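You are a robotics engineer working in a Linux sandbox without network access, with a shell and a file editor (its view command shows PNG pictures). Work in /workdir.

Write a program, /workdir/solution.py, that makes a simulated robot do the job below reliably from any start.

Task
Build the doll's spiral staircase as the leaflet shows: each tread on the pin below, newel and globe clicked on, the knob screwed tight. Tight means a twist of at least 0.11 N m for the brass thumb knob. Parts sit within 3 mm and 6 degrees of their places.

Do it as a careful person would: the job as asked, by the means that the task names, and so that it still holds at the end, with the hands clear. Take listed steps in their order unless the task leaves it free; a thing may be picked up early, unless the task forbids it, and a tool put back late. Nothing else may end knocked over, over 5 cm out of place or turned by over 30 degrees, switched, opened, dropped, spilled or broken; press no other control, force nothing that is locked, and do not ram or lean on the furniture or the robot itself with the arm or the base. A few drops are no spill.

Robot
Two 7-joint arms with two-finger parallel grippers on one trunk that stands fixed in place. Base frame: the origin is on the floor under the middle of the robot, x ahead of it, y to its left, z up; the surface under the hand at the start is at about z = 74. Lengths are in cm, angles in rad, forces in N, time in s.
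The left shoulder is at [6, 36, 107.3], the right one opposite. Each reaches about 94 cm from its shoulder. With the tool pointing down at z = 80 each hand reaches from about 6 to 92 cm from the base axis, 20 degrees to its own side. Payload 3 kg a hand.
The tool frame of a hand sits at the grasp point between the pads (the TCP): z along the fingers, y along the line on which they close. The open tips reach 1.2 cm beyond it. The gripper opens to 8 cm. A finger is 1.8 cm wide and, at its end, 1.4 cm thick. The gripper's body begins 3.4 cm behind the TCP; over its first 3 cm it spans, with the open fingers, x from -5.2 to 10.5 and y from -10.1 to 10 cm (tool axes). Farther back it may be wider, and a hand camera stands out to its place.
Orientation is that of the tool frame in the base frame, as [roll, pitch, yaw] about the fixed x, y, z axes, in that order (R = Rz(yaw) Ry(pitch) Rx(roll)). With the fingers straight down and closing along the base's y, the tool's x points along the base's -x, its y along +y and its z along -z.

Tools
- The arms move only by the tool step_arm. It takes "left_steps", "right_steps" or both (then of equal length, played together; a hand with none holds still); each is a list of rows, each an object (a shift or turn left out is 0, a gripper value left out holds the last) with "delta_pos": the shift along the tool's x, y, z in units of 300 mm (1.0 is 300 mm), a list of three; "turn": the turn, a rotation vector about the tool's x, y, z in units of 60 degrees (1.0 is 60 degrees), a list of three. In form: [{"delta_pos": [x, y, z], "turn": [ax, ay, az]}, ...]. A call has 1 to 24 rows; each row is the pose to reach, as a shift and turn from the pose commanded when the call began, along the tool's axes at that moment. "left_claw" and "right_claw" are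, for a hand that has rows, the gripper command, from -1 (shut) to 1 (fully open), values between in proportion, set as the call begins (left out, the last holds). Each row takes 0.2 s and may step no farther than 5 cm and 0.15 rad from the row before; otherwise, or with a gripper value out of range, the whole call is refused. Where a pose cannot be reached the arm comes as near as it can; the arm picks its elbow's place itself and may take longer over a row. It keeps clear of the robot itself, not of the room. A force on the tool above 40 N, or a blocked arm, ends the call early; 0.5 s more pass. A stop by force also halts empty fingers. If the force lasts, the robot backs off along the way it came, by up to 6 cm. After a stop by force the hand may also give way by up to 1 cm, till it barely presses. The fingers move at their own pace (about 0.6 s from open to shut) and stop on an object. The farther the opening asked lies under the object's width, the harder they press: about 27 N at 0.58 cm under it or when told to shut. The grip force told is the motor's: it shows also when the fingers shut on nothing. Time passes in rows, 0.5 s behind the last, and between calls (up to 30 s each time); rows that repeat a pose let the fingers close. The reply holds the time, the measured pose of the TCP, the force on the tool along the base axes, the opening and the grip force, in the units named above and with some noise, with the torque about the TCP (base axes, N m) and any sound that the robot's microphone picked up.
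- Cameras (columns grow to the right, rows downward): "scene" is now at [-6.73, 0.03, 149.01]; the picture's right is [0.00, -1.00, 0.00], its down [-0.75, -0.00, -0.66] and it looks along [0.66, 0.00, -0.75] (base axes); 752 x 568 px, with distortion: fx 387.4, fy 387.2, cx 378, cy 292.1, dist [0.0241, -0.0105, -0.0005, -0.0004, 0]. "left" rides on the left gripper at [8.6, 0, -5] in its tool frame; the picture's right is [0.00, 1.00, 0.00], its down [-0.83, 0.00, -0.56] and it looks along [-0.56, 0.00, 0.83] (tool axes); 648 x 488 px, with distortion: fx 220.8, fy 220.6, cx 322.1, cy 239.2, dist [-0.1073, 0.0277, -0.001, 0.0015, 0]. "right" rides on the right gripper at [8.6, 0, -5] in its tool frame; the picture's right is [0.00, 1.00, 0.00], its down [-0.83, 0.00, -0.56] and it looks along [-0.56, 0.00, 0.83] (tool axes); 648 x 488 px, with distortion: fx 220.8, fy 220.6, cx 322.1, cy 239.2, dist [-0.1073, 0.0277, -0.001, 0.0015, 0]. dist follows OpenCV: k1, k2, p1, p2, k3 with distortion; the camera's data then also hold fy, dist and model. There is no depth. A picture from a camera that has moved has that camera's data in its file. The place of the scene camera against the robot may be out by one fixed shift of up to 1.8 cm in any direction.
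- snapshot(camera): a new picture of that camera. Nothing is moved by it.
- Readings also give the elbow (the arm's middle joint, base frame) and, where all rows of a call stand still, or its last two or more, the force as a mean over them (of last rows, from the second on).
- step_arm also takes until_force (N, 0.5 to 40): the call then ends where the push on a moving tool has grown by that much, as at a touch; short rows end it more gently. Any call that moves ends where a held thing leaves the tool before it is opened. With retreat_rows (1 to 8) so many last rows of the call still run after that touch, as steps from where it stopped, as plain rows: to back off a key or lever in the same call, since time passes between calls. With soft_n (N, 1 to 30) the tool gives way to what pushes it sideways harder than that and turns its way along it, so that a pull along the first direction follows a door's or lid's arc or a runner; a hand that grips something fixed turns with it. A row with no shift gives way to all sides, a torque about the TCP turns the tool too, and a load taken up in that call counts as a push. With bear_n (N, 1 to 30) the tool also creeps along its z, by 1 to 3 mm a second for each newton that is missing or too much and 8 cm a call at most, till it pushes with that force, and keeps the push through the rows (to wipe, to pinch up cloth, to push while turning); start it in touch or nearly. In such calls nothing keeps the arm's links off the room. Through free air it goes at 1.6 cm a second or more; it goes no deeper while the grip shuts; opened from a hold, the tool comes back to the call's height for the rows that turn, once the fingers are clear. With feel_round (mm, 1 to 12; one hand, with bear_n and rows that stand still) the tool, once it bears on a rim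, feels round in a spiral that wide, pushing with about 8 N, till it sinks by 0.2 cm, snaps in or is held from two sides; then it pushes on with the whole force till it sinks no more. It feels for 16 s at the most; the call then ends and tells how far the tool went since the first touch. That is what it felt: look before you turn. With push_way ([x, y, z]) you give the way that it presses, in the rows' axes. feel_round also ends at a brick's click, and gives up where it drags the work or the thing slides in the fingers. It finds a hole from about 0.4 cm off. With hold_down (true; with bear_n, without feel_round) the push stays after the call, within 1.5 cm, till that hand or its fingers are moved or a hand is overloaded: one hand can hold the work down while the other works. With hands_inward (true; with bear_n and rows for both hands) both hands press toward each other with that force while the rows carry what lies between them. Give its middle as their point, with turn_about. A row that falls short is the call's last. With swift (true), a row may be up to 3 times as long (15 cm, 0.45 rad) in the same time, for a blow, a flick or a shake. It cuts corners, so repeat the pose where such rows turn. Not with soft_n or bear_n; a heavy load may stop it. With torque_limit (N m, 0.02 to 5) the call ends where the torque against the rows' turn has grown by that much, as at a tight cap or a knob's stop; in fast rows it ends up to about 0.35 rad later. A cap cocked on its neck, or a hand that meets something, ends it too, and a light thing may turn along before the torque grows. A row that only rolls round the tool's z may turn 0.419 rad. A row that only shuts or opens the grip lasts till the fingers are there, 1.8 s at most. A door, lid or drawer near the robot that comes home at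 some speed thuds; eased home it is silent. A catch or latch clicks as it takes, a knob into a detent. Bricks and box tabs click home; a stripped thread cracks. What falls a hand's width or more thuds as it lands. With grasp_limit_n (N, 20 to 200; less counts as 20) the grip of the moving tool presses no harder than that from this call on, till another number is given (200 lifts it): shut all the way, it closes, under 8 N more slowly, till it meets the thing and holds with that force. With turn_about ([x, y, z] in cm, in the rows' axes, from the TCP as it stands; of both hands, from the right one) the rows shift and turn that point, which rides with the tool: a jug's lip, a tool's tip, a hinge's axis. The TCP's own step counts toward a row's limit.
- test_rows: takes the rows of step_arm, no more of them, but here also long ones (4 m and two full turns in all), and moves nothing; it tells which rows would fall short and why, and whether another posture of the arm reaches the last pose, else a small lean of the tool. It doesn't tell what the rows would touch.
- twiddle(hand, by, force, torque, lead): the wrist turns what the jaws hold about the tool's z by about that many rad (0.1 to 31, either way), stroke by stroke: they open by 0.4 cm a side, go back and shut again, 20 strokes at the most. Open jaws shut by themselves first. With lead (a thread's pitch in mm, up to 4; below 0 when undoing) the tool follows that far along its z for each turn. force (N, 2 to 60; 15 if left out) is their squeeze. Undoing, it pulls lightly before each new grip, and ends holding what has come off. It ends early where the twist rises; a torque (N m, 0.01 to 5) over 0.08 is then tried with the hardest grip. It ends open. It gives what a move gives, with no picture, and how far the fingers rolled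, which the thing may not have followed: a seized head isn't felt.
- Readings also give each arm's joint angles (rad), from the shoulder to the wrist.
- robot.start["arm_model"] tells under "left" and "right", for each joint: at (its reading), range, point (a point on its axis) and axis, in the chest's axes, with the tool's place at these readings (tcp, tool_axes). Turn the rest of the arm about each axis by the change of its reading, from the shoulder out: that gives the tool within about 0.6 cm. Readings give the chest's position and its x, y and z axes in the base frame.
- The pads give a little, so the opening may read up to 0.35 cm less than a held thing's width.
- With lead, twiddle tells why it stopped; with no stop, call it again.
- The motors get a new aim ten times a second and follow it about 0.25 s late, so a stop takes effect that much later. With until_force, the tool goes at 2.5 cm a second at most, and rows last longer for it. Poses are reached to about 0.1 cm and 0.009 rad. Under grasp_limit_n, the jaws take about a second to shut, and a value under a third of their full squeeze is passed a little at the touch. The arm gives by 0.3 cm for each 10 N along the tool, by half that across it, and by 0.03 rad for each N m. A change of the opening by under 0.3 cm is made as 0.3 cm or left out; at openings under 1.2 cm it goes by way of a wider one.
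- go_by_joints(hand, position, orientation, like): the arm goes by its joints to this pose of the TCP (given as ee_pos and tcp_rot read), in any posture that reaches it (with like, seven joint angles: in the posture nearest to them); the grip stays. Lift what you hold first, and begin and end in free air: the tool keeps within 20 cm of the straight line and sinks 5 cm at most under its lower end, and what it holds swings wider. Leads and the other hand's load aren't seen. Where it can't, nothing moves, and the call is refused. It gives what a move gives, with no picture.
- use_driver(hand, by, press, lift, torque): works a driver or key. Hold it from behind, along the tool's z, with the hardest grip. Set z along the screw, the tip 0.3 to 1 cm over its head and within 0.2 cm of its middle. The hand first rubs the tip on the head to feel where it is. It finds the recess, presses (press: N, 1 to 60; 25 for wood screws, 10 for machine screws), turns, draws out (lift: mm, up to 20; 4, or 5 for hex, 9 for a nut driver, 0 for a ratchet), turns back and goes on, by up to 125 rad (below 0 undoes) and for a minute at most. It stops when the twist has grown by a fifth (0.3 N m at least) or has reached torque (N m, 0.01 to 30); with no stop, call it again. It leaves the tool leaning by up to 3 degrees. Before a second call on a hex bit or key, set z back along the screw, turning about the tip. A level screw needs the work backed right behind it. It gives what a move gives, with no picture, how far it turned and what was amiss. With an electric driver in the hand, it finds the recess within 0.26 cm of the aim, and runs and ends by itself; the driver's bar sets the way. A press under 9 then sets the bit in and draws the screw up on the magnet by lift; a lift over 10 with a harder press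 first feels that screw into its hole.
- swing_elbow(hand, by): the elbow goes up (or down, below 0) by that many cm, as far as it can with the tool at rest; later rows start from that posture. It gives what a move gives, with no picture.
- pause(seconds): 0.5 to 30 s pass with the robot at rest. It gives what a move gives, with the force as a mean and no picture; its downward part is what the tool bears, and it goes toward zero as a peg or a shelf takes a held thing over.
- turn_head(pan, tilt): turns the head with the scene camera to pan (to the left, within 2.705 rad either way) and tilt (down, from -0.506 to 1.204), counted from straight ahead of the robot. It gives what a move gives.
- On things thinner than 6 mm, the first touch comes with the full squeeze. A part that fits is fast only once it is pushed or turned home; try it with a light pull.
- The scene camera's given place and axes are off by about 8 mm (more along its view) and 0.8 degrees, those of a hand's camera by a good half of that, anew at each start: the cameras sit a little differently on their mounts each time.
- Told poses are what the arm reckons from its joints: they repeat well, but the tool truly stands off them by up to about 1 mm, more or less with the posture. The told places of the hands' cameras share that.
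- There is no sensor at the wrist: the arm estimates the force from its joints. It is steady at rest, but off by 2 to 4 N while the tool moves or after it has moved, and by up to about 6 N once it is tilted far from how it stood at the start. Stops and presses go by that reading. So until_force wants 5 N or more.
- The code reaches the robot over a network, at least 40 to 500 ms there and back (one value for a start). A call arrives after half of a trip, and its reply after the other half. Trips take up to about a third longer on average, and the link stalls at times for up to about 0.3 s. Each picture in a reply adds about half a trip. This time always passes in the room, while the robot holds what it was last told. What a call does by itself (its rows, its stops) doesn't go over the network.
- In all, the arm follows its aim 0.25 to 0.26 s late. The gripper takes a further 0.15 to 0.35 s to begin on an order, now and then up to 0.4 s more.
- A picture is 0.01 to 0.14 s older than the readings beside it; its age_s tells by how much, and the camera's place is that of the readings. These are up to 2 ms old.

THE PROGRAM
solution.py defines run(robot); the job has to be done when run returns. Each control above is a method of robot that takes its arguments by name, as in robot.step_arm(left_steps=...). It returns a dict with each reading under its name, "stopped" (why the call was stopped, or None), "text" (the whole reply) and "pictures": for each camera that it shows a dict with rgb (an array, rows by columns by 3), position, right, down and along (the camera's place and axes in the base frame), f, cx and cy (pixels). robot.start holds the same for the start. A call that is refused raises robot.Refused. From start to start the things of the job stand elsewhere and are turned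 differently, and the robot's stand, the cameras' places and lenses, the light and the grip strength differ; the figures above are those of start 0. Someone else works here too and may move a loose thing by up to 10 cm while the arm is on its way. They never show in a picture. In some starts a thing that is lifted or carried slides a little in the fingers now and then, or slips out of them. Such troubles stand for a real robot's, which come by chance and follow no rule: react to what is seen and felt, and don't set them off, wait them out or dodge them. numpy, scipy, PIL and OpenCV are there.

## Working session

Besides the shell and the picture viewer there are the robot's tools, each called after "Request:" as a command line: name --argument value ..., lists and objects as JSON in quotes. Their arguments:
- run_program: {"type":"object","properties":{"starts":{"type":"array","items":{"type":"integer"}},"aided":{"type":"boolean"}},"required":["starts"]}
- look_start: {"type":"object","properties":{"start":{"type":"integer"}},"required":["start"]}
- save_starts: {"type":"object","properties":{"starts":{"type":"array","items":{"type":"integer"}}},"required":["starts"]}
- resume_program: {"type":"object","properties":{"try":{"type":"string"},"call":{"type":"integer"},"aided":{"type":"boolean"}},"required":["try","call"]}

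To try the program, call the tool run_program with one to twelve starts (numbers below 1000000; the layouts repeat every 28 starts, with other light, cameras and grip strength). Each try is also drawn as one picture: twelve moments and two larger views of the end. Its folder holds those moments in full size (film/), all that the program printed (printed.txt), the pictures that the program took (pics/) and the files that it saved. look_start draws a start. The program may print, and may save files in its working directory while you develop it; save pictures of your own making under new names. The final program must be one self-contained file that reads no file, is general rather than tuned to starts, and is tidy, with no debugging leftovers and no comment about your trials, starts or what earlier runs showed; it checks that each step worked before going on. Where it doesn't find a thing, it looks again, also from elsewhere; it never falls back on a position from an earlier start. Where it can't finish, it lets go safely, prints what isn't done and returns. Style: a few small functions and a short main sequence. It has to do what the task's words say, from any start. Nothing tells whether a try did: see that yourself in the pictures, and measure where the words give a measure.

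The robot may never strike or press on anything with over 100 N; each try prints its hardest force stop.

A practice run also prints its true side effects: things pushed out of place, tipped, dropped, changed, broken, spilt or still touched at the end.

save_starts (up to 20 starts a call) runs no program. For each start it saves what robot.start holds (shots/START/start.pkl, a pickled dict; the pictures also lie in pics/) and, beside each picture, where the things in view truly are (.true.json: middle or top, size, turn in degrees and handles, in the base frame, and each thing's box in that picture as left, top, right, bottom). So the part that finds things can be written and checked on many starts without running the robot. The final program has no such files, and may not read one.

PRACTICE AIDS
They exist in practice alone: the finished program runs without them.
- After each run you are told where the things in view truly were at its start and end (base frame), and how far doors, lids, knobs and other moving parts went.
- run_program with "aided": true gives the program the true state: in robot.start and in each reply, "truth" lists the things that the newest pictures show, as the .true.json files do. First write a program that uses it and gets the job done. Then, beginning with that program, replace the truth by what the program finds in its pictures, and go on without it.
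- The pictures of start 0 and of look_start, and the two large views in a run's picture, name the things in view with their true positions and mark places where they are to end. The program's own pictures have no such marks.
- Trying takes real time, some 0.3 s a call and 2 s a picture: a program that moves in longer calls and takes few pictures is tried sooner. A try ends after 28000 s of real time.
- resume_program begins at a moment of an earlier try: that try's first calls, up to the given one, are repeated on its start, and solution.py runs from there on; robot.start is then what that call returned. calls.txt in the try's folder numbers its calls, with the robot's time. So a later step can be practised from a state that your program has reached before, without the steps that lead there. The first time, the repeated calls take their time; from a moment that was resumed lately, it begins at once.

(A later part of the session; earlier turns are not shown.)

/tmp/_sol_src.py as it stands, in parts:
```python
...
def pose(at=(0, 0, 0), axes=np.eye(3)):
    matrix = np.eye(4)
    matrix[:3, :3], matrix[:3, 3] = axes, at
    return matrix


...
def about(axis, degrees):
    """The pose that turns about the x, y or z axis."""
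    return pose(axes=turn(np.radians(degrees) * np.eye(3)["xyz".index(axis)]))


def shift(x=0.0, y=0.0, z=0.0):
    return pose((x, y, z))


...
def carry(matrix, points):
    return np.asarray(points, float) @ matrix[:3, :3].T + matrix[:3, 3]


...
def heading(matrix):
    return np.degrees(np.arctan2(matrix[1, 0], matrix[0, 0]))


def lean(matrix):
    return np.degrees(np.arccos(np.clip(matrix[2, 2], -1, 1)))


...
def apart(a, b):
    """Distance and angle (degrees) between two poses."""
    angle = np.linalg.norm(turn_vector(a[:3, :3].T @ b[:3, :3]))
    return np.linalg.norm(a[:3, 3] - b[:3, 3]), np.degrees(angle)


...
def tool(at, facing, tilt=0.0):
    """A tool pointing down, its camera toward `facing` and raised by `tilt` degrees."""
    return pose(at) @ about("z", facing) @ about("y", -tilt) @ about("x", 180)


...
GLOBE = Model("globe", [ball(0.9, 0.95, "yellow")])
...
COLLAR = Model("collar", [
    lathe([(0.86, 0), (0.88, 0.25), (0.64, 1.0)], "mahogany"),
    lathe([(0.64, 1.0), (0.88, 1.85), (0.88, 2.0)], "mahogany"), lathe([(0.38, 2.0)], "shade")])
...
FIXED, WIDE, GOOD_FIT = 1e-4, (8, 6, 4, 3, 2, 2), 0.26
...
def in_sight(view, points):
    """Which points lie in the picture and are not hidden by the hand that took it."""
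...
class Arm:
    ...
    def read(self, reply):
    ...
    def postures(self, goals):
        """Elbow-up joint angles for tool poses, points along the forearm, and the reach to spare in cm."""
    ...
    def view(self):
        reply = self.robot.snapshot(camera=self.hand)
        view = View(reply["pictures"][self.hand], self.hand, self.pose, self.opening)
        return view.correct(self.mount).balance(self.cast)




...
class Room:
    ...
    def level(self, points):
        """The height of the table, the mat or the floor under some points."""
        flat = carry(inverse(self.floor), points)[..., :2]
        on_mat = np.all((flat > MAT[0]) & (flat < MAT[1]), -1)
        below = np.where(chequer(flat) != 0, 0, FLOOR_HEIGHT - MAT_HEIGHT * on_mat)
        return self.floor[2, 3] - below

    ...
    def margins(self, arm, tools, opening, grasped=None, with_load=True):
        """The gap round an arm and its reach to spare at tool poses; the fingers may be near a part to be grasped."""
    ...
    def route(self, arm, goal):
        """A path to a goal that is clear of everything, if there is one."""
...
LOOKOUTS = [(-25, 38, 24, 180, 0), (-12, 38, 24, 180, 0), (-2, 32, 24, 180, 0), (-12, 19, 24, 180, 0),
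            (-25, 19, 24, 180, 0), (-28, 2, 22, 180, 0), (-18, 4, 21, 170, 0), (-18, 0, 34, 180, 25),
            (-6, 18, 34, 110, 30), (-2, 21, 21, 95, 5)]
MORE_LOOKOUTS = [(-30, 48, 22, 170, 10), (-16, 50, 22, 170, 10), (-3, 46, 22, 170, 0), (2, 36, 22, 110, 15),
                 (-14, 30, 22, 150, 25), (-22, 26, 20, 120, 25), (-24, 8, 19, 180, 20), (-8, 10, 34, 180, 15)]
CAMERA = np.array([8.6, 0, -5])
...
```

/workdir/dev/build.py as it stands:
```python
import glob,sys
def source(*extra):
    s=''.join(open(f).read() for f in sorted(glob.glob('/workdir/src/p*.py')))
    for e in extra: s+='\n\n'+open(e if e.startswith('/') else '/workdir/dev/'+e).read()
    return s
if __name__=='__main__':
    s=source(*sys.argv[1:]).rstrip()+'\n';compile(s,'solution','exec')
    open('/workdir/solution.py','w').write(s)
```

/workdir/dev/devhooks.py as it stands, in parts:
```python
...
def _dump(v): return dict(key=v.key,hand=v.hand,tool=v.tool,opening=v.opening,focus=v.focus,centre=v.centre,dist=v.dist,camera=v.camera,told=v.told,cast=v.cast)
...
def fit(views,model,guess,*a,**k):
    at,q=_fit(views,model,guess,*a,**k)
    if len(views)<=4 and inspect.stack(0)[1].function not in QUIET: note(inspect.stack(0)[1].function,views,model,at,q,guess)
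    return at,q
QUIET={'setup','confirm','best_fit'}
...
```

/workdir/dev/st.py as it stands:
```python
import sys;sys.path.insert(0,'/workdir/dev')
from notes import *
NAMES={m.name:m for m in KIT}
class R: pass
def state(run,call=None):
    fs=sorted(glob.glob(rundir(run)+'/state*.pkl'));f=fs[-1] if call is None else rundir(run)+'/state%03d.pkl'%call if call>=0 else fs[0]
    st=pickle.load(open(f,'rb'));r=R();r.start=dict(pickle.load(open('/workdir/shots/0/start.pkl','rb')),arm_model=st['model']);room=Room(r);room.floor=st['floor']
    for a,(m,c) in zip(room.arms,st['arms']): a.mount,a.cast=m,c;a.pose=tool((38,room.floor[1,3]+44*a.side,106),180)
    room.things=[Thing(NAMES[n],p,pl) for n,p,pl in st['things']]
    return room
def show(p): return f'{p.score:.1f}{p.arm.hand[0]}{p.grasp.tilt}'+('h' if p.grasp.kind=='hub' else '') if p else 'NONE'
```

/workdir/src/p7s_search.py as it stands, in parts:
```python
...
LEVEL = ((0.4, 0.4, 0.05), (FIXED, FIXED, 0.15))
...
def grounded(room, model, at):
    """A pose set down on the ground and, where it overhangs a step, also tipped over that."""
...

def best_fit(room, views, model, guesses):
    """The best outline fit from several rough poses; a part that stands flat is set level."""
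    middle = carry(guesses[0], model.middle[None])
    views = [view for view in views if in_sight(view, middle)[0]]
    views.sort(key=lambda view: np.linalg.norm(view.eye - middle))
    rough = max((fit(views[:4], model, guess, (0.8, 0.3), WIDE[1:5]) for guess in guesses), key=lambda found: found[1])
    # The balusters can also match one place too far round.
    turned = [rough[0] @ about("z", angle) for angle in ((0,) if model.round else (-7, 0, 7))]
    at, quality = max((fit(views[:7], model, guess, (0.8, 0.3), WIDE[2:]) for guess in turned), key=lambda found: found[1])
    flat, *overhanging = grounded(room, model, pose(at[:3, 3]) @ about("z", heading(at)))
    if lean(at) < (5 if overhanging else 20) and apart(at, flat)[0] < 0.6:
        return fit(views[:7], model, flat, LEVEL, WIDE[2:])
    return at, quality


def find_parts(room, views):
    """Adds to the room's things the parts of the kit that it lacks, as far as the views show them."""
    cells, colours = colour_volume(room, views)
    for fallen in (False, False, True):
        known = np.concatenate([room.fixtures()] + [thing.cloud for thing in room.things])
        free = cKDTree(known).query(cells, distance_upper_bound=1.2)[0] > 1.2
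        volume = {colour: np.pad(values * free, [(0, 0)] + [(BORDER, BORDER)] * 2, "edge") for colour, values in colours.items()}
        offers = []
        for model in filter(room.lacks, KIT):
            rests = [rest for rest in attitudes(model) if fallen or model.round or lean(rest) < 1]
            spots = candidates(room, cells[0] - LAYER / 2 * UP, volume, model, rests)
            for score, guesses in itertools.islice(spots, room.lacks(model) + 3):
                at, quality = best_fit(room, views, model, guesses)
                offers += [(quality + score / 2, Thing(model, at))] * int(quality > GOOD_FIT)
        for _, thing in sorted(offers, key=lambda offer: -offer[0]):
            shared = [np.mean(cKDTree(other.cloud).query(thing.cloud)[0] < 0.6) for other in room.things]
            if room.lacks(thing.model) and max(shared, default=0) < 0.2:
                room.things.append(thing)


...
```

View /tmp/a.png

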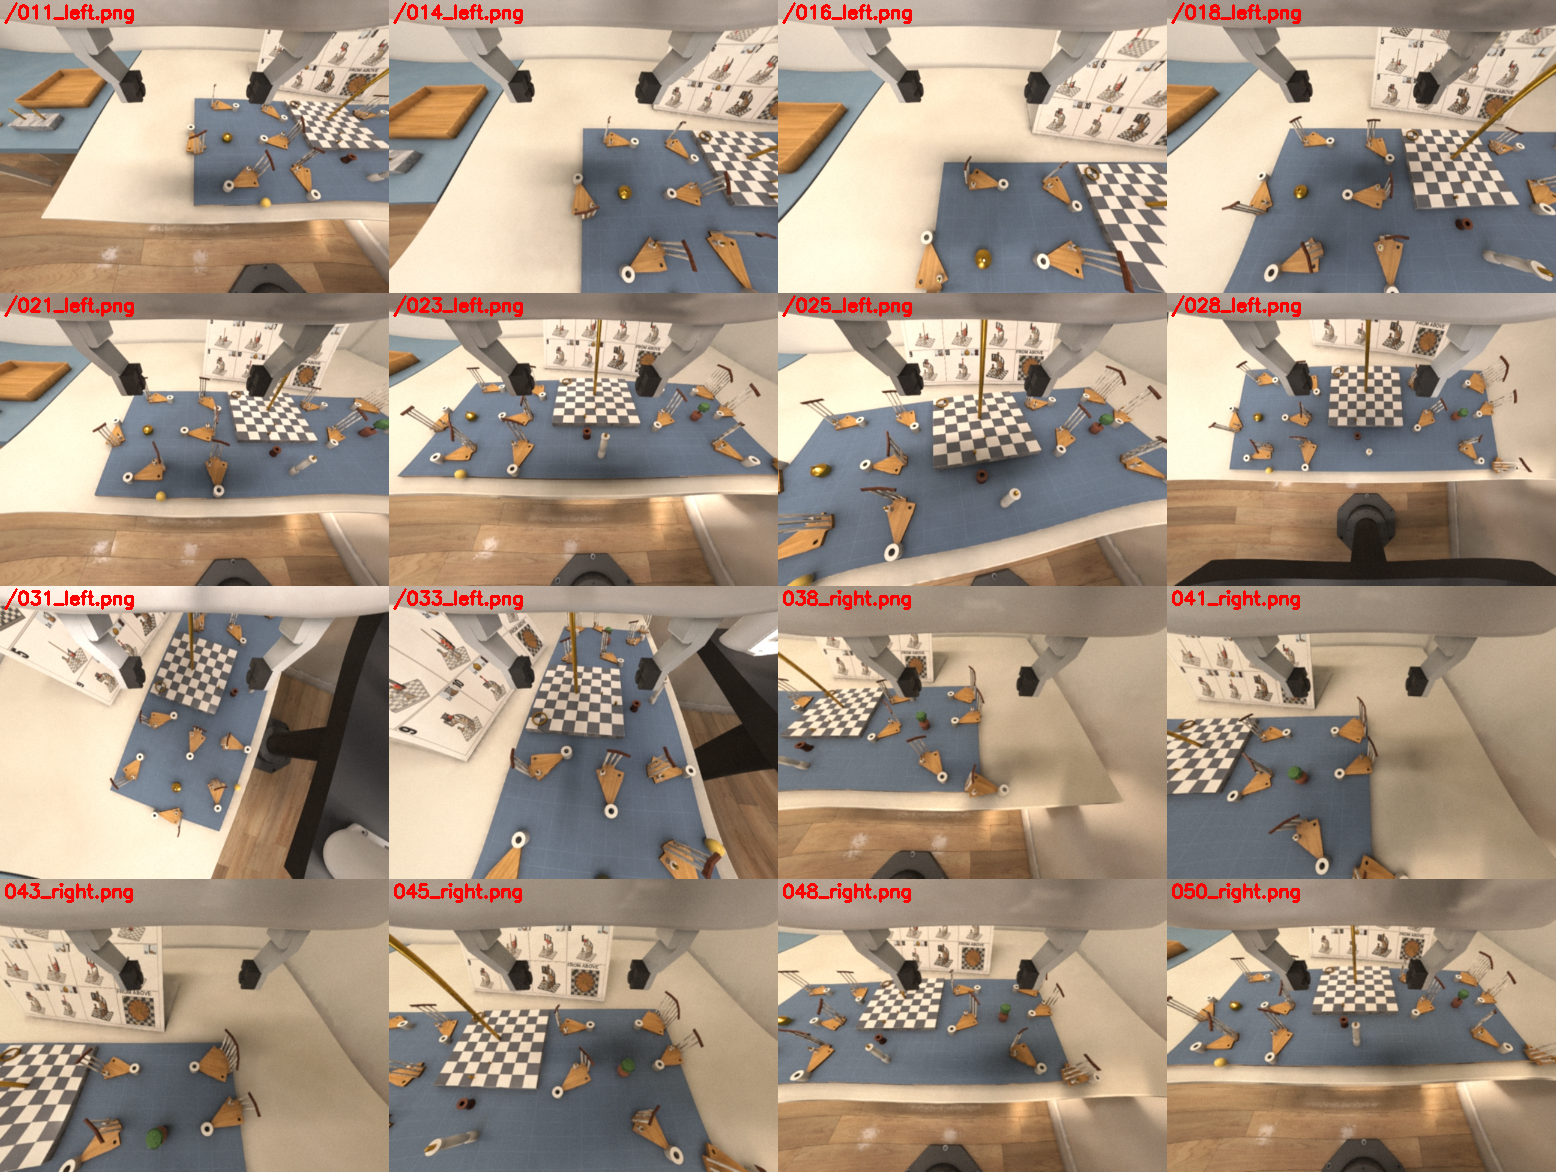

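```bash
cd /workdir; sed -n 36,56p runs/015_start0/calls.txt; cat > /tmp/e1.py <<'E'
import sys;sys.path.insert(0,'/workdir/dev')
from st import *
room=state('015');room.things=[]
room.floor=shift(65.4,2,76.4)
for arm in room.arms:
    for x,y,z,facing,tilt in LOOKOUTS+MORE_LOOKOUTS:
        g=room.floor @ tool((x, arm.side * y, z), arm.side * facing, tilt) @ shift(*-CAMERA)
        r=room.route(arm,g);print(arm.hand,x,y,z,r and len(r),np.round(room.margins(arm,[g],8),1).ravel(),arm.postures(g)[0].round(1))
        if r: arm.pose=g
E
python /tmp/e1.py; python - <<'E'
for l in open('/workdir/runs/015_start0/joints.txt'):
    r=eval(l)
    if 34<=r[0]<=53: print(r[0],r[1][0],r[2][0],r[2][2])
E
```

```text
36 47.6 s snapshot
37 49.9 s step_arm
38 50.0 s snapshot
39 52.0 s step_arm
40 52.1 s snapshot
41 54.3 s step_arm
42 54.4 s snapshot
43 56.3 s step_arm
44 56.3 s snapshot
45 58.8 s step_arm
46 58.8 s snapshot
47 63.9 s step_arm
48 64.0 s snapshot
49 66.6 s step_arm
50 66.7 s snapshot
51 93.2 s pause
52 99.5 s step_arm
53 101.7 s step_arm
54 101.8 s snapshot
55 104.3 s step_arm
56 104.4 s snapshot
left -25 38 24 8 [3.  5.2] [[-0.  -0.2 -0.   2.6 -0.   0.7 -0.1]]
left -12 38 24 7 [ 3.  11.8] [[-0.   0.2 -0.   2.2  0.   0.8 -0.1]]
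left -2 32 24 6 [ 3. 14.] [[ 0.   0.5  0.   1.7 -0.   0.9  0. ]]
left -12 19 24 8 [ 3.  12.8] [[ 0.1  0.2  0.1  2.1 -0.   0.8  0.3]]
left -25 19 24 7 [3.  6.3] [[ 0.2 -0.1  0.2  2.5  0.   0.7  0.3]]
left -28 2 22 8 [3. 9.] [[ 0.3  0.1  0.3  2.3 -0.1  0.7  0.7]]
left -18 4 21 6 [ 3.  13.2] [[ 0.3  0.3  0.3  2.1 -0.1  0.8  0.5]]
left -18 0 34 9 [ 3.  12.3] [[0.3 0.4 0.3 1.7 0.1 1.5 0.6]]
left -6 18 34 22 [ 3.  11.8] [[ 0.3  0.4  0.2  1.6 -0.4  1.5 -0.6]]
left -2 21 21 10 [ 3.  15.4] [[ 0.2  0.4  0.2  1.9 -0.2  0.9 -1. ]]
left -30 48 22 19 [3.  4.5] [[-0.1 -0.1 -0.2  2.6 -0.1  0.8 -0.4]]
left -16 50 22 7 [ 3.  11.7] [[-0.1  0.2 -0.1  2.2 -0.1  0.9 -0.4]]
left -3 46 22 7 [ 3.  14.6] [[-0.1  0.5 -0.1  1.8  0.   0.9 -0.4]]
left 2 36 22 17 [ 3. 14.] [[ 0.1  0.5  0.   1.7 -0.3  1.  -0.9]]
left -14 30 22 13 [ 3.  13.6] [[ 0.1  0.3  0.1  2.  -0.2  1.2 -0.2]]
left -22 26 20 11 [3.  8.1] [[ 0.2  0.1  0.2  2.4 -0.3  1.  -0.4]]
left -24 8 19 18 [ 3.  11.2] [[0.2 0.3 0.3 2.2 0.1 1.  0.4]]
left -8 10 34 10 [3.  9.6] [[0.2 0.4 0.2 1.5 0.  1.4 0.4]]
right -25 38 24 8 [3.  5.1] [[ 0.  -0.2  0.   2.6 -0.   0.7  0. ]]
right -12 38 24 7 [ 3.  11.7] [[ 0.   0.2  0.   2.2 -0.   0.8  0. ]]
right -2 32 24 6 [ 3.  13.8] [[ 0.1  0.5  0.   1.7 -0.   0.9  0.1]]
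right -12 19 24 8 [ 3.  13.5] [[ 0.2  0.3  0.2  2.  -0.1  0.8  0.4]]
right -25 19 24 7 [3. 7.] [[ 0.2 -0.1  0.2  2.5  0.   0.7  0.4]]
right -28 2 22 8 [ 3.  10.3] [[ 0.4  0.2  0.4  2.2 -0.1  0.7  0.8]]
right -18 4 21 6 [ 3.  14.5] [[ 0.3  0.4  0.3  2.  -0.1  0.8  0.5]]
right -18 0 34 9 [ 3.  10.3] [[0.3 0.5 0.3 1.6 0.1 1.5 0.6]]
right -6 18 34 22 [3.  9.8] [[ 0.4  0.5  0.2  1.5 -0.4  1.6 -0.6]]
right -2 21 21 10 [ 3.  16.2] [[ 0.3  0.5  0.2  1.8 -0.2  0.9 -0.9]]
right -30 48 22 19 [3.  4.1] [[-0.1 -0.2 -0.1  2.7 -0.1  0.8 -0.3]]
right -16 50 22 7 [ 3.  11.2] [[-0.1  0.2 -0.1  2.2 -0.1  0.9 -0.3]]
right -3 46 22 7 [ 3.  15.1] [[-0.1  0.5 -0.   1.8  0.   0.9 -0.3]]
right 2 36 22 17 [ 3.  13.2] [[ 0.1  0.5  0.1  1.7 -0.3  1.1 -0.9]]
right -14 30 22 13 [ 3.  14.1] [[ 0.2  0.4  0.1  2.  -0.2  1.2 -0.2]]
right -22 26 20 11 [3. 9.] [[ 0.3  0.2  0.2  2.3 -0.3  1.  -0.3]]
right -24 8 19 18 [ 3.  12.3] [[0.3 0.4 0.3 2.1 0.1 1.  0.5]]
right -8 10 34 10 [3.  8.2] [[0.2 0.5 0.2 1.4 0.  1.4 0.5]]
35 [38.09, 46.87, 105.94] [71.19, -29.18, 95.36] [0.147, 0.443, -0.049, 1.766, 0.028, 0.934, 0.087]
37 [38.08, 46.87, 105.93] [61.2, -16.17, 95.35] [0.319, 0.253, 0.026, 2.056, -0.009, 0.831, 0.351]
39 [38.08, 46.85, 105.93] [48.16, -16.26, 95.39] [0.363, -0.066, 0.075, 2.484, 0.009, 0.723, 0.431]
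41 [38.09, 46.86, 105.94] [45.16, 0.74, 93.31] [0.525, 0.164, 0.229, 2.253, -0.054, 0.73, 0.792]
43 [38.1, 46.86, 105.93] [55.04, 0.28, 92.29] [0.452, 0.372, 0.195, 1.977, -0.103, 0.805, 0.527]
45 [38.09, 46.86, 105.94] [52.22, 2.83, 102.23] [0.414, 0.445, 0.248, 1.566, 0.154, 1.497, 0.616]
47 [38.09, 46.85, 105.94] [60.28, -10.52, 101.8] [0.335, 0.471, 0.262, 1.541, -0.414, 1.59, -0.543]
49 [38.08, 46.86, 105.94] [63.31, -10.12, 91.63] [0.141, 0.466, 0.328, 1.857, -0.288, 0.902, -0.859]
51 [38.09, 46.86, 105.93] [63.31, -10.11, 91.63] [0.141, 0.466, 0.328, 1.859, -0.288, 0.902, -0.857]
52 [38.09, 46.86, 105.94] [63.31, -10.12, 91.63] [0.141, 0.466, 0.328, 1.859, -0.288, 0.902, -0.857]
53 [38.09, 46.84, 105.94] [59.36, -24.06, 84.95] [-0.026, 0.367, 0.237, 2.232, -0.162, 0.56, -0.716]
```

```bash
cd /workdir; python - <<'E'
p='/workdir/src/p7s_search.py';s=open(p).read()
a=s.index("def best_fit(");b=s.index("def find_parts(")
s=s[:a]+'''def best_of(views, model, guesses, reaches):
    return max([fit(views, model, guess, (0.8, 0.3), reaches) for guess in guesses], key=lambda found: found[1])


def best_fit(room, views, model, guesses):
    """The best outline fit from several rough poses; a part that stands flat is set level."""
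    middle = carry(guesses[0], model.middle[None])
    views = [view for view in views if in_sight(view, middle)[0]]
    views = sorted(views, key=lambda view: np.linalg.norm(view.eye - middle))[:7]
    at, _ = best_of(views[:4], model, guesses, WIDE[1:5])
    # The balusters can also match one place too far round.
    at, quality = best_of(views, model, [at @ about("z", angle) for angle in ((0,) if model.round else (-7, 0, 7))], WIDE[2:])
    if model is GLOBE:
        at = pose(carry(at, model.middle) - model.middle)
    if model is COLLAR and lean(at) > 90:
        at = at @ pose(2 * model.middle) @ about("x", 180)
    flat, *overhanging = grounded(room, model, pose(at[:3, 3]) @ about("z", heading(at)))
    if lean(at) < (5 if overhanging else 20) and apart(at, flat)[0] < 0.6:
        return fit(views, model, flat, LEVEL, WIDE[2:])
    return at, quality


'''+s[b:]
open(p,'w').write(s)
E
cat >> dev/main.py <<'E'
QUIET|={'best_of','<listcomp>'}
_cal=calibrate
def calibrate(views,z):
    r=_cal(views,z);pickle.dump(([_dump(v) for v in views],r),open('views.pkl','wb'));return r
E
python - <<'E'
p='/workdir/dev/devhooks.py';s=open(p).read()
s=s.replace("if len(views)<=4 and inspect","if len(views)<=4 and a[1:]!=((2,),) and inspect")
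open(p,'w').write(s)
E
python --version; python dev/build.py devhooks.py main.py
```

```text
Python 3.13.15
```

Request:
run_program --starts '[0]'

```text
start 0: the program crashed; ended at 187 s after 96 calls; force stops 0; side effects: none; picture: runs/016_start0/film.png
truly, at the start (base frame, cm): stair tread middle [48.5, 18.1, 78.7], turned -17.0 degrees; stair tread middle [62.2, -34.1, 78.7], turned -79.0 degrees; stair tread middle [49.1, 31.5, 78.7], turned -83.0 degrees; stair tread middle [48.8, -27.2, 78.7], turned 23.0 degrees; stair tread middle [59.2, 20.9, 78.7], turned -105.0 degrees; stair tread middle [58.3, -14.0, 78.7], turned -63.0 degrees; stair tread middle [58.6, 40.5, 78.7], turned 178.0 degrees; stair tread middle [44.2, -38.3, 78.5], turned 64.0 degrees; stair tread middle [68.8, 18.2, 78.7], turned 16.0 degrees; stair tread middle [69.3, -14.6, 78.7], turned 71.0 degrees; stair tread middle [70.9, 32.4, 78.7], turned 60.0 degrees; wide landing middle [71.6, -33.2, 78.7], turned -109.0 degrees; wooden collar middle [53.3, 4.2, 75.9], turned -150.0 degrees; tiny bay topiary middle [59.3, -24.0, 77.4], turned -22.0 degrees; brass thumb knob middle [59.1, 33.1, 76.2], turned 56.0 degrees; newel post middle [48.8, 1.4, 78.4], turned -90.0 degrees
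truly, at the end (base frame, cm): stair tread middle [48.5, 18.1, 78.7], turned -17.0 degrees; stair tread middle [62.2, -34.1, 78.7], turned -79.0 degrees; stair tread middle [49.1, 31.5, 78.7], turned -83.0 degrees; stair tread middle [48.8, -27.2, 78.7], turned 23.0 degrees; stair tread middle [59.2, 20.9, 78.7], turned -105.0 degrees; stair tread middle [58.3, -14.0, 78.7], turned -63.0 degrees; stair tread middle [44.2, -38.3, 78.5], turned 64.0 degrees; stair tread middle [68.8, 18.2, 78.7], turned 16.0 degrees; stair tread middle [69.3, -14.6, 78.7], turned 71.0 degrees; wide landing middle [71.6, -33.2, 78.7], turned -109.0 degrees; wooden collar middle [53.3, 4.2, 75.9], turned -150.0 degrees; tiny bay topiary middle [49.3, -7.4, 76.1], turned -47.0 degrees; newel post middle [48.8, 1.4, 78.4], turned -90.0 degrees; lamp globe middle [44.1, 27.8, 75.8], turned 180.0 degrees; blue project board middle [60.0, 2.0, 74.9], turned -90.0 degrees; chequered stair base middle [65.5, 2.0, 86.7], turned -90.0 degrees
7.1    5.9] d [0.646 0.297 0.046] [-1.2 10.7 -0.1] q 0.23 
[61] c90 measure_hold topiary at [ 1.43 -0.01  2.51] [ -18.5 -150.4    7.1] d [ 0.377  0.018 -0.401] [ 2.6 -0.5 -0.9] q 0.20 
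[62] c90 measure_hold topiary at [-1.62 -0.05  2.78] [-37.  157.4   6.3] d [-0.161 -0.025  0.05 ] [3.2 1.4 1.2] q 0.25 
[63] c90 measure_hold topiary at [ 1.87 -0.04  2.18] [ -13.7 -140.9    8.1] d [ 0.241 -0.019 -0.449] [ 2.5 -2.5 -1.3] q 0.16 
[64] c90 measure_hold topiary at [-2.28  0.02  2.41] [-16.2 149.1   6.9] d [-0.286  0.041  0.044] [2.  1.3 1.3] q 0.26 
[65] c90 measure_hold topiary at [2.32 0.11 2.15] [  14.  -123.2   10.3] d [ 0.097  0.133 -0.006] [-3.5  1.   4.9] q 0.07 
[66] c90 measure_hold topiary at [-2.9  -0.27  1.95] [-26.3 135.9   8.5] d [-0.394 -0.247  0.133] [4.5 4.1 4.9] q 0.26 
[67] c96 refit topiary at [50.12 -6.96 74.99] [ 0.  0. 45.] d [ 0.058  0.093 -0.   ] [0. 0. 0.] q 0.07 
   TROUBLE c96 the topiary is not where it should be
Traceback (most recent call last):
  File "solution.py", line 1356, in fill
    put(room, plan)
    ~~~^^^^^^^^^^^^
  File "solution.py", line 1261, in put
    lower(arm, target, place.rise + 0.5, place.rise - 1.7 if place.rise > 2.5 else 0, SHIFTS)
    ~~~~~^^^^^^^^^^^^^^^^^^^^^^^^^^^^^^^^^^^^^^^^^^^^^^^^^^^^^^^^^^^^^^^^^^^^^^^^^^^^^^^^^^^^
  File "solution.py", line 1235, in lower
    measure_hold(arm)
    ~~~~~~~~~~~~^^^^^
  File "solution.py", line 1171, in measure_hold
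    raise Trouble(f"the {model.name} does not show in the fingers")
<run_path>.Trouble: the topiary does not show in the fingers

During handling of the above exception, another exception occurred:

Traceback (most recent call last):
  File "solution.py", line 1442, in run
    thing=fill(room,place);save_state(room)
  File "solution.py", line 1364, in fill
    free_hand(room, arm)
    ~~~~~~~~~^^^^^^^^^^^
  File "solution.py", line 1343, in free_hand
    set_down(room, arm, standing_places(room, arm.load.model, 12))
    ~~~~~~~~^^^^^^^^^^^^^^^^^^^^^^^^^^^^^^^^^^^^^^^^^^^^^^^^^^^^^^
  File "solution.py", line 1284, in set_down
    refit(views, thing)
    ~~~~~^^^^^^^^^^^^^^
  File "solution.py", line 1156, in refit
    raise Trouble(f"the {thing.model.name} is not where it should be")
<run_path>.Trouble: the topiary is not where it should be
```

```bash
cd /workdir; cut -c1-200 runs/016_start0/printed.txt | head -50; python dev/notes.py 016 -s -w 7 8 9 10 11 24 25 26 39 40 41 67
```

```text
STOCK c50 lacks [] new[48.9, 1.4, 78.6] col[53.4, 4.2, 76.0] tre[59.3, 20.9, 78.8] tre[68.9, 18.1, 78.8] tre[49.2, 31.5, 78.8] tre[48.8, -27.2, 78.8] tre[58.4, -14.0, 78.8] tre[71.0, 32.4, 78.7] tre[6
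STATE call 51 time 91.2
floor [65.566  1.942 76.49 ] -0.0003048921377586834
PLAN c51 topiary z0.0 STOPOVER right waist 0 score 2.07 from [ 59.4 -24.   75.1] lean 0 (3s)
[1] c54 refit topiary at [ 59.38 -24.03  75.06] [0.  0.  2.5] d [ 0.004 -0.027  0.006] [-0.  0. -0.] q 0.49 
[2] c56 refit topiary at [ 59.39 -24.02  75.03] [0.  0.  2.5] d [ 0.001  0.005 -0.023] [-0.  0. -0.] q 0.50 
[3] c61 measure_hold topiary at [-0.04 -0.08  2.92] [ -87.8 -156.4    0.7] d [-0.042 -0.054  0.047] [0.2 0.6 0.4] q 0.34 
[4] c61 measure_hold topiary at [-0.05 -0.08  2.93] [ -74.7 -163.     6.3] d [-0.05  -0.053  0.05 ] [0.2 0.6 0.1] q 0.34 
[5] c61 measure_hold topiary at [-0.04 -0.08  2.93] [ -76.8 -162.    -5.8] d [-0.04  -0.054  0.049] [ 0.2  0.7 -0.1] q 0.34 
[6] c61 measure_hold topiary at [-0.04 -0.08  2.93] [ -97.3 -150.6    0.4] d [-0.045  0.242  0.067] [-5.7  0.6  0.2] q 0.34 
[7] c61 measure_hold topiary at [-0.04 -0.06  2.92] [  -3.1 -179.4    0.7] d [-0.041 -0.335  0.059] [5.9 0.6 0.4] q 0.35 
[8] c61 measure_hold topiary at [-0.04 -0.08  2.93] [ -56.9 -170.     1.6] d [-0.343 -0.05   0.067] [ 0.2 -5.3  1.3] q 0.34 
[9] c61 measure_hold topiary at [-0.04 -0.08  2.91] [-127.2 -126.8    0.7] d [ 0.262 -0.054  0.051] [0.2 6.3 0.5] q 0.34 
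[10] c61 measure_hold topiary at [-0.04 -0.08  2.94] [ -50.6 -171.6    0.9] d [-0.735 -0.05   0.146] [  0.3 -12.9   0.6] q 0.35 
[11] c61 measure_hold topiary at [-0.05 -0.08  2.91] [-170.9  -55.3    0.1] d [ 0.648 -0.057  0.122] [ 0.3 14.1 -0.1] q 0.34 
[12] c61 measure_hold topiary at [-0.04 -0.08  2.94] [ -54.1 -170.2   -0.1] d [-1.21  -0.053  0.316] [  0.3 -22.7  -0.3] q 0.34 
[13] c61 measure_hold topiary at [-1.56  0.04  2.59] [  9.9 157.   -0.2] d [-0.391  0.064 -0.038] [-1.2  1.3 -0.9] q 0.29 
[14] c61 measure_hold topiary at [2.09 0.26 2.26] [  21.2 -144.7   -0.5] d [ 0.401  0.289 -0.069] [-4.3 -2.5  2.1] q 0.21 
[15] c61 measure_hold topiary at [-1.53 -0.16  2.19] [ -1.6 143.8   0.7] d [ 0.159 -0.129 -0.135] [ 0.  -0.2  0.4] q 0.11 
[16] c61 measure_hold topiary at [2.78 0.29 1.65] [  15.4 -131.4   -0.9] d [ 0.58   0.319 -0.196] [-3.9 -2.5  3.2] q 0.19 
[17] c61 measure_hold topiary at [-2.17 -0.04  1.87] [ -1.2 130.9   0.3] d [ 0.033 -0.017  0.016] [0.2 1.  0.2] q 0.09 
   STOP 62 step_arm stopped in row 17 (right hand): the force on the tool changed by as much as was asked; the
[18] c67 refit topiary at [50.12 -7.06 74.98] [  -0.   -0. -120.] d [ 0.053 -0.004 -0.01 ] [-0. -0.  0.] q 0.47 
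PLAN c67 topiary z0.0 left waist 0 score 2.07 from [50.1 -7.1 75. ] lean 0 (0s)
[19] c72 refit topiary at [50.23 -7.26 75.05] [  -0.   -0. -120.] d [ 0.108 -0.197  0.069] [ 0.  0. -0.] q 0.46 
[20] c74 refit topiary at [50.26 -7.19 75.1 ] [  -0.   -0. -120.] d [0.028 0.066 0.055] [-0.  0. -0.] q 0.45 
[21] c80 measure_hold topiary at [-0.22 -0.02  3.05] [ -10.8 -176.8   -1.4] d [-0.218 -0.027  0.131] [ 0.2  2.6 -1.2] q 0.29 
[22] c80 measure_hold topiary at [-0.22 -0.02  3.09] [ -24.2 -173.5    5.9] d [-0.22  -0.028  0.169] [ 0.7  4.6 -0. ] q 0.30 
[23] c80 measure_hold topiary at [-0.22 -0.03  3.08] [ -25.6 -173.5   -6.2] d [-0.222 -0.033  0.163] [ 0.7  4.3 -0.1] q 0.30 
[24] c80 measure_hold topiary at [-0.22 -0.03  3.09] [ -26.6 -172.9    0.5] d [-0.215  0.272  0.187] [-5.2  4.7  0.9] q 0.30 
[25] c80 measure_hold topiary at [-0.22 -0.01  3.04] [   0.5 -177.4   -0.8] d [-0.216 -0.323  0.142] [ 6.   2.4 -0.8] q 0.28 
[26] c80 measure_hold topiary at [-0.22 -0.03  3.1 ] [ -12.  -174.1   -1.2] d [-0.52  -0.03   0.196] [ 0.3 -0.7 -1.1] q 0.30 
[27] c80 measure_hold topiary at [-0.23 -0.03  3.03] [ -20.5 -177.1   -1.5] d [ 0.081 -0.032  0.13 ] [ 0.3  7.5 -1.3] q 0.27 
[28] c80 measure_hold topiary at [-0.21 -0.02  3.11] [ -12.8 -173.3   -1.1] d [-0.909 -0.021  0.275] [ 0.3 -8.  -1. ] q 0.30 
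[29] c80 measure_hold topiary at [-0.22 -0.03  3.  ] [   4.4 -179.4   -1.1] d [ 0.484 -0.029  0.173] [ 0.1 14.3 -1. ] q 0.27 
[30] c80 measure_hold topiary at [-0.2  -0.01  3.11] [  -8. -173.   -1.] d [-1.386 -0.015  0.447] [  0.1 -17.4  -1. ] q 0.30 
[31] c80 measure_hold topiary at [-0.23 -0.03  2.99] [-114.5  138.8   -1.4] d [ 0.954 -0.032  0.331] [ 0.3 23.7 -1.2] q 0.26 
[32] c80 measure_hold topiary at [ 1.55 -0.27  2.49] [ -18.1 -147.    -0.6] d [-0.16  -0.277  0.129] [ 2.9 -4.5 -2.4] q 0.16 
[33] c80 measure_hold topiary at [-1.89 -0.    2.17] [  0.  139.6  -0.5] d [-0.179 -0.008 -0.192] [ 0.2 -4.6 -0.2] q 0.08 
[34] c80 measure_hold topiary at [ 2.7  -0.38  1.31] [ -14.  -122.2   -0.6] d [ 0.472 -0.389 -0.565] [ 3.1  6.6 -4.6] q 0.15 
[35] c80 measure_hold topiary at [-1.9   0.06  2.13] [  5.9 137.   -0. ] d [0.337 0.056 0.258] [-1.2  7.  -1.1] q 0.06 
[36] c80 look_at_guide ring at [72.51  9.76 76.44] [ 0. -0. -0.] d [-0.055  0.022 -0.048] [ 0. -0.  0.] q 0.58 
[37] c84 measure_hold topiary at [-0.03 -0.02  3.03] [  -6.5 -173.5    6.2] d [ 0.198  0.    -0.057] [-0.4  1.6  0.3] q 0.20 
[38] c84 measure_hold topiary at [-0.04 -0.04  3.03] [  -9.7 -173.5   11.9] d [ 0.183  0.011 -0.052] [ 0.2  1.4 -0. ] q 0.20 
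[39] c84 measure_hold topiary at [-0.03 -0.03  3.03] [ -11.2 -173.4    0. ] d [ 0.198 -0.031 -0.056] [-0.7  1.5  0.2] q 0.20 
[40] c84 measure_hold topiary at [-0.03 -0.04  3.03] [ -15.1 -173.     6.8] d [ 0.191  0.306 -0.034] [-6.   1.4  1. ] q 0.20 
[41] c84 measure_hold topiary at [-0.01 -0.01  3.02] [   3.4 -174.     5.6] d [ 0.209 -0.306 -0.05 ] [ 5.2  1.1 -0.3] q 0.20 
[42] c84 measure_hold topiary at [-0.03 -0.02  3.03] [  -7.3 -173.3    6.2] d [-0.127 -0.001 -0.058] [-0.3 -4.2  0.3] q 0.21 
[43] c84 measure_hold topiary at [-0.86 -0.07  3.04] [-26.7 172.1   5.9] d [-0.319 -0.051 -0.007] [ 0.2 -4.6 -0. ] q 0.21 
[44] c84 measure_hold topiary at [-0.01 -0.03  3.03] [  -5.8 -173.1    5.9] d [-0.539 -0.003 -0.019] [ -0.4 -12.    0.1] q 0.20 
```

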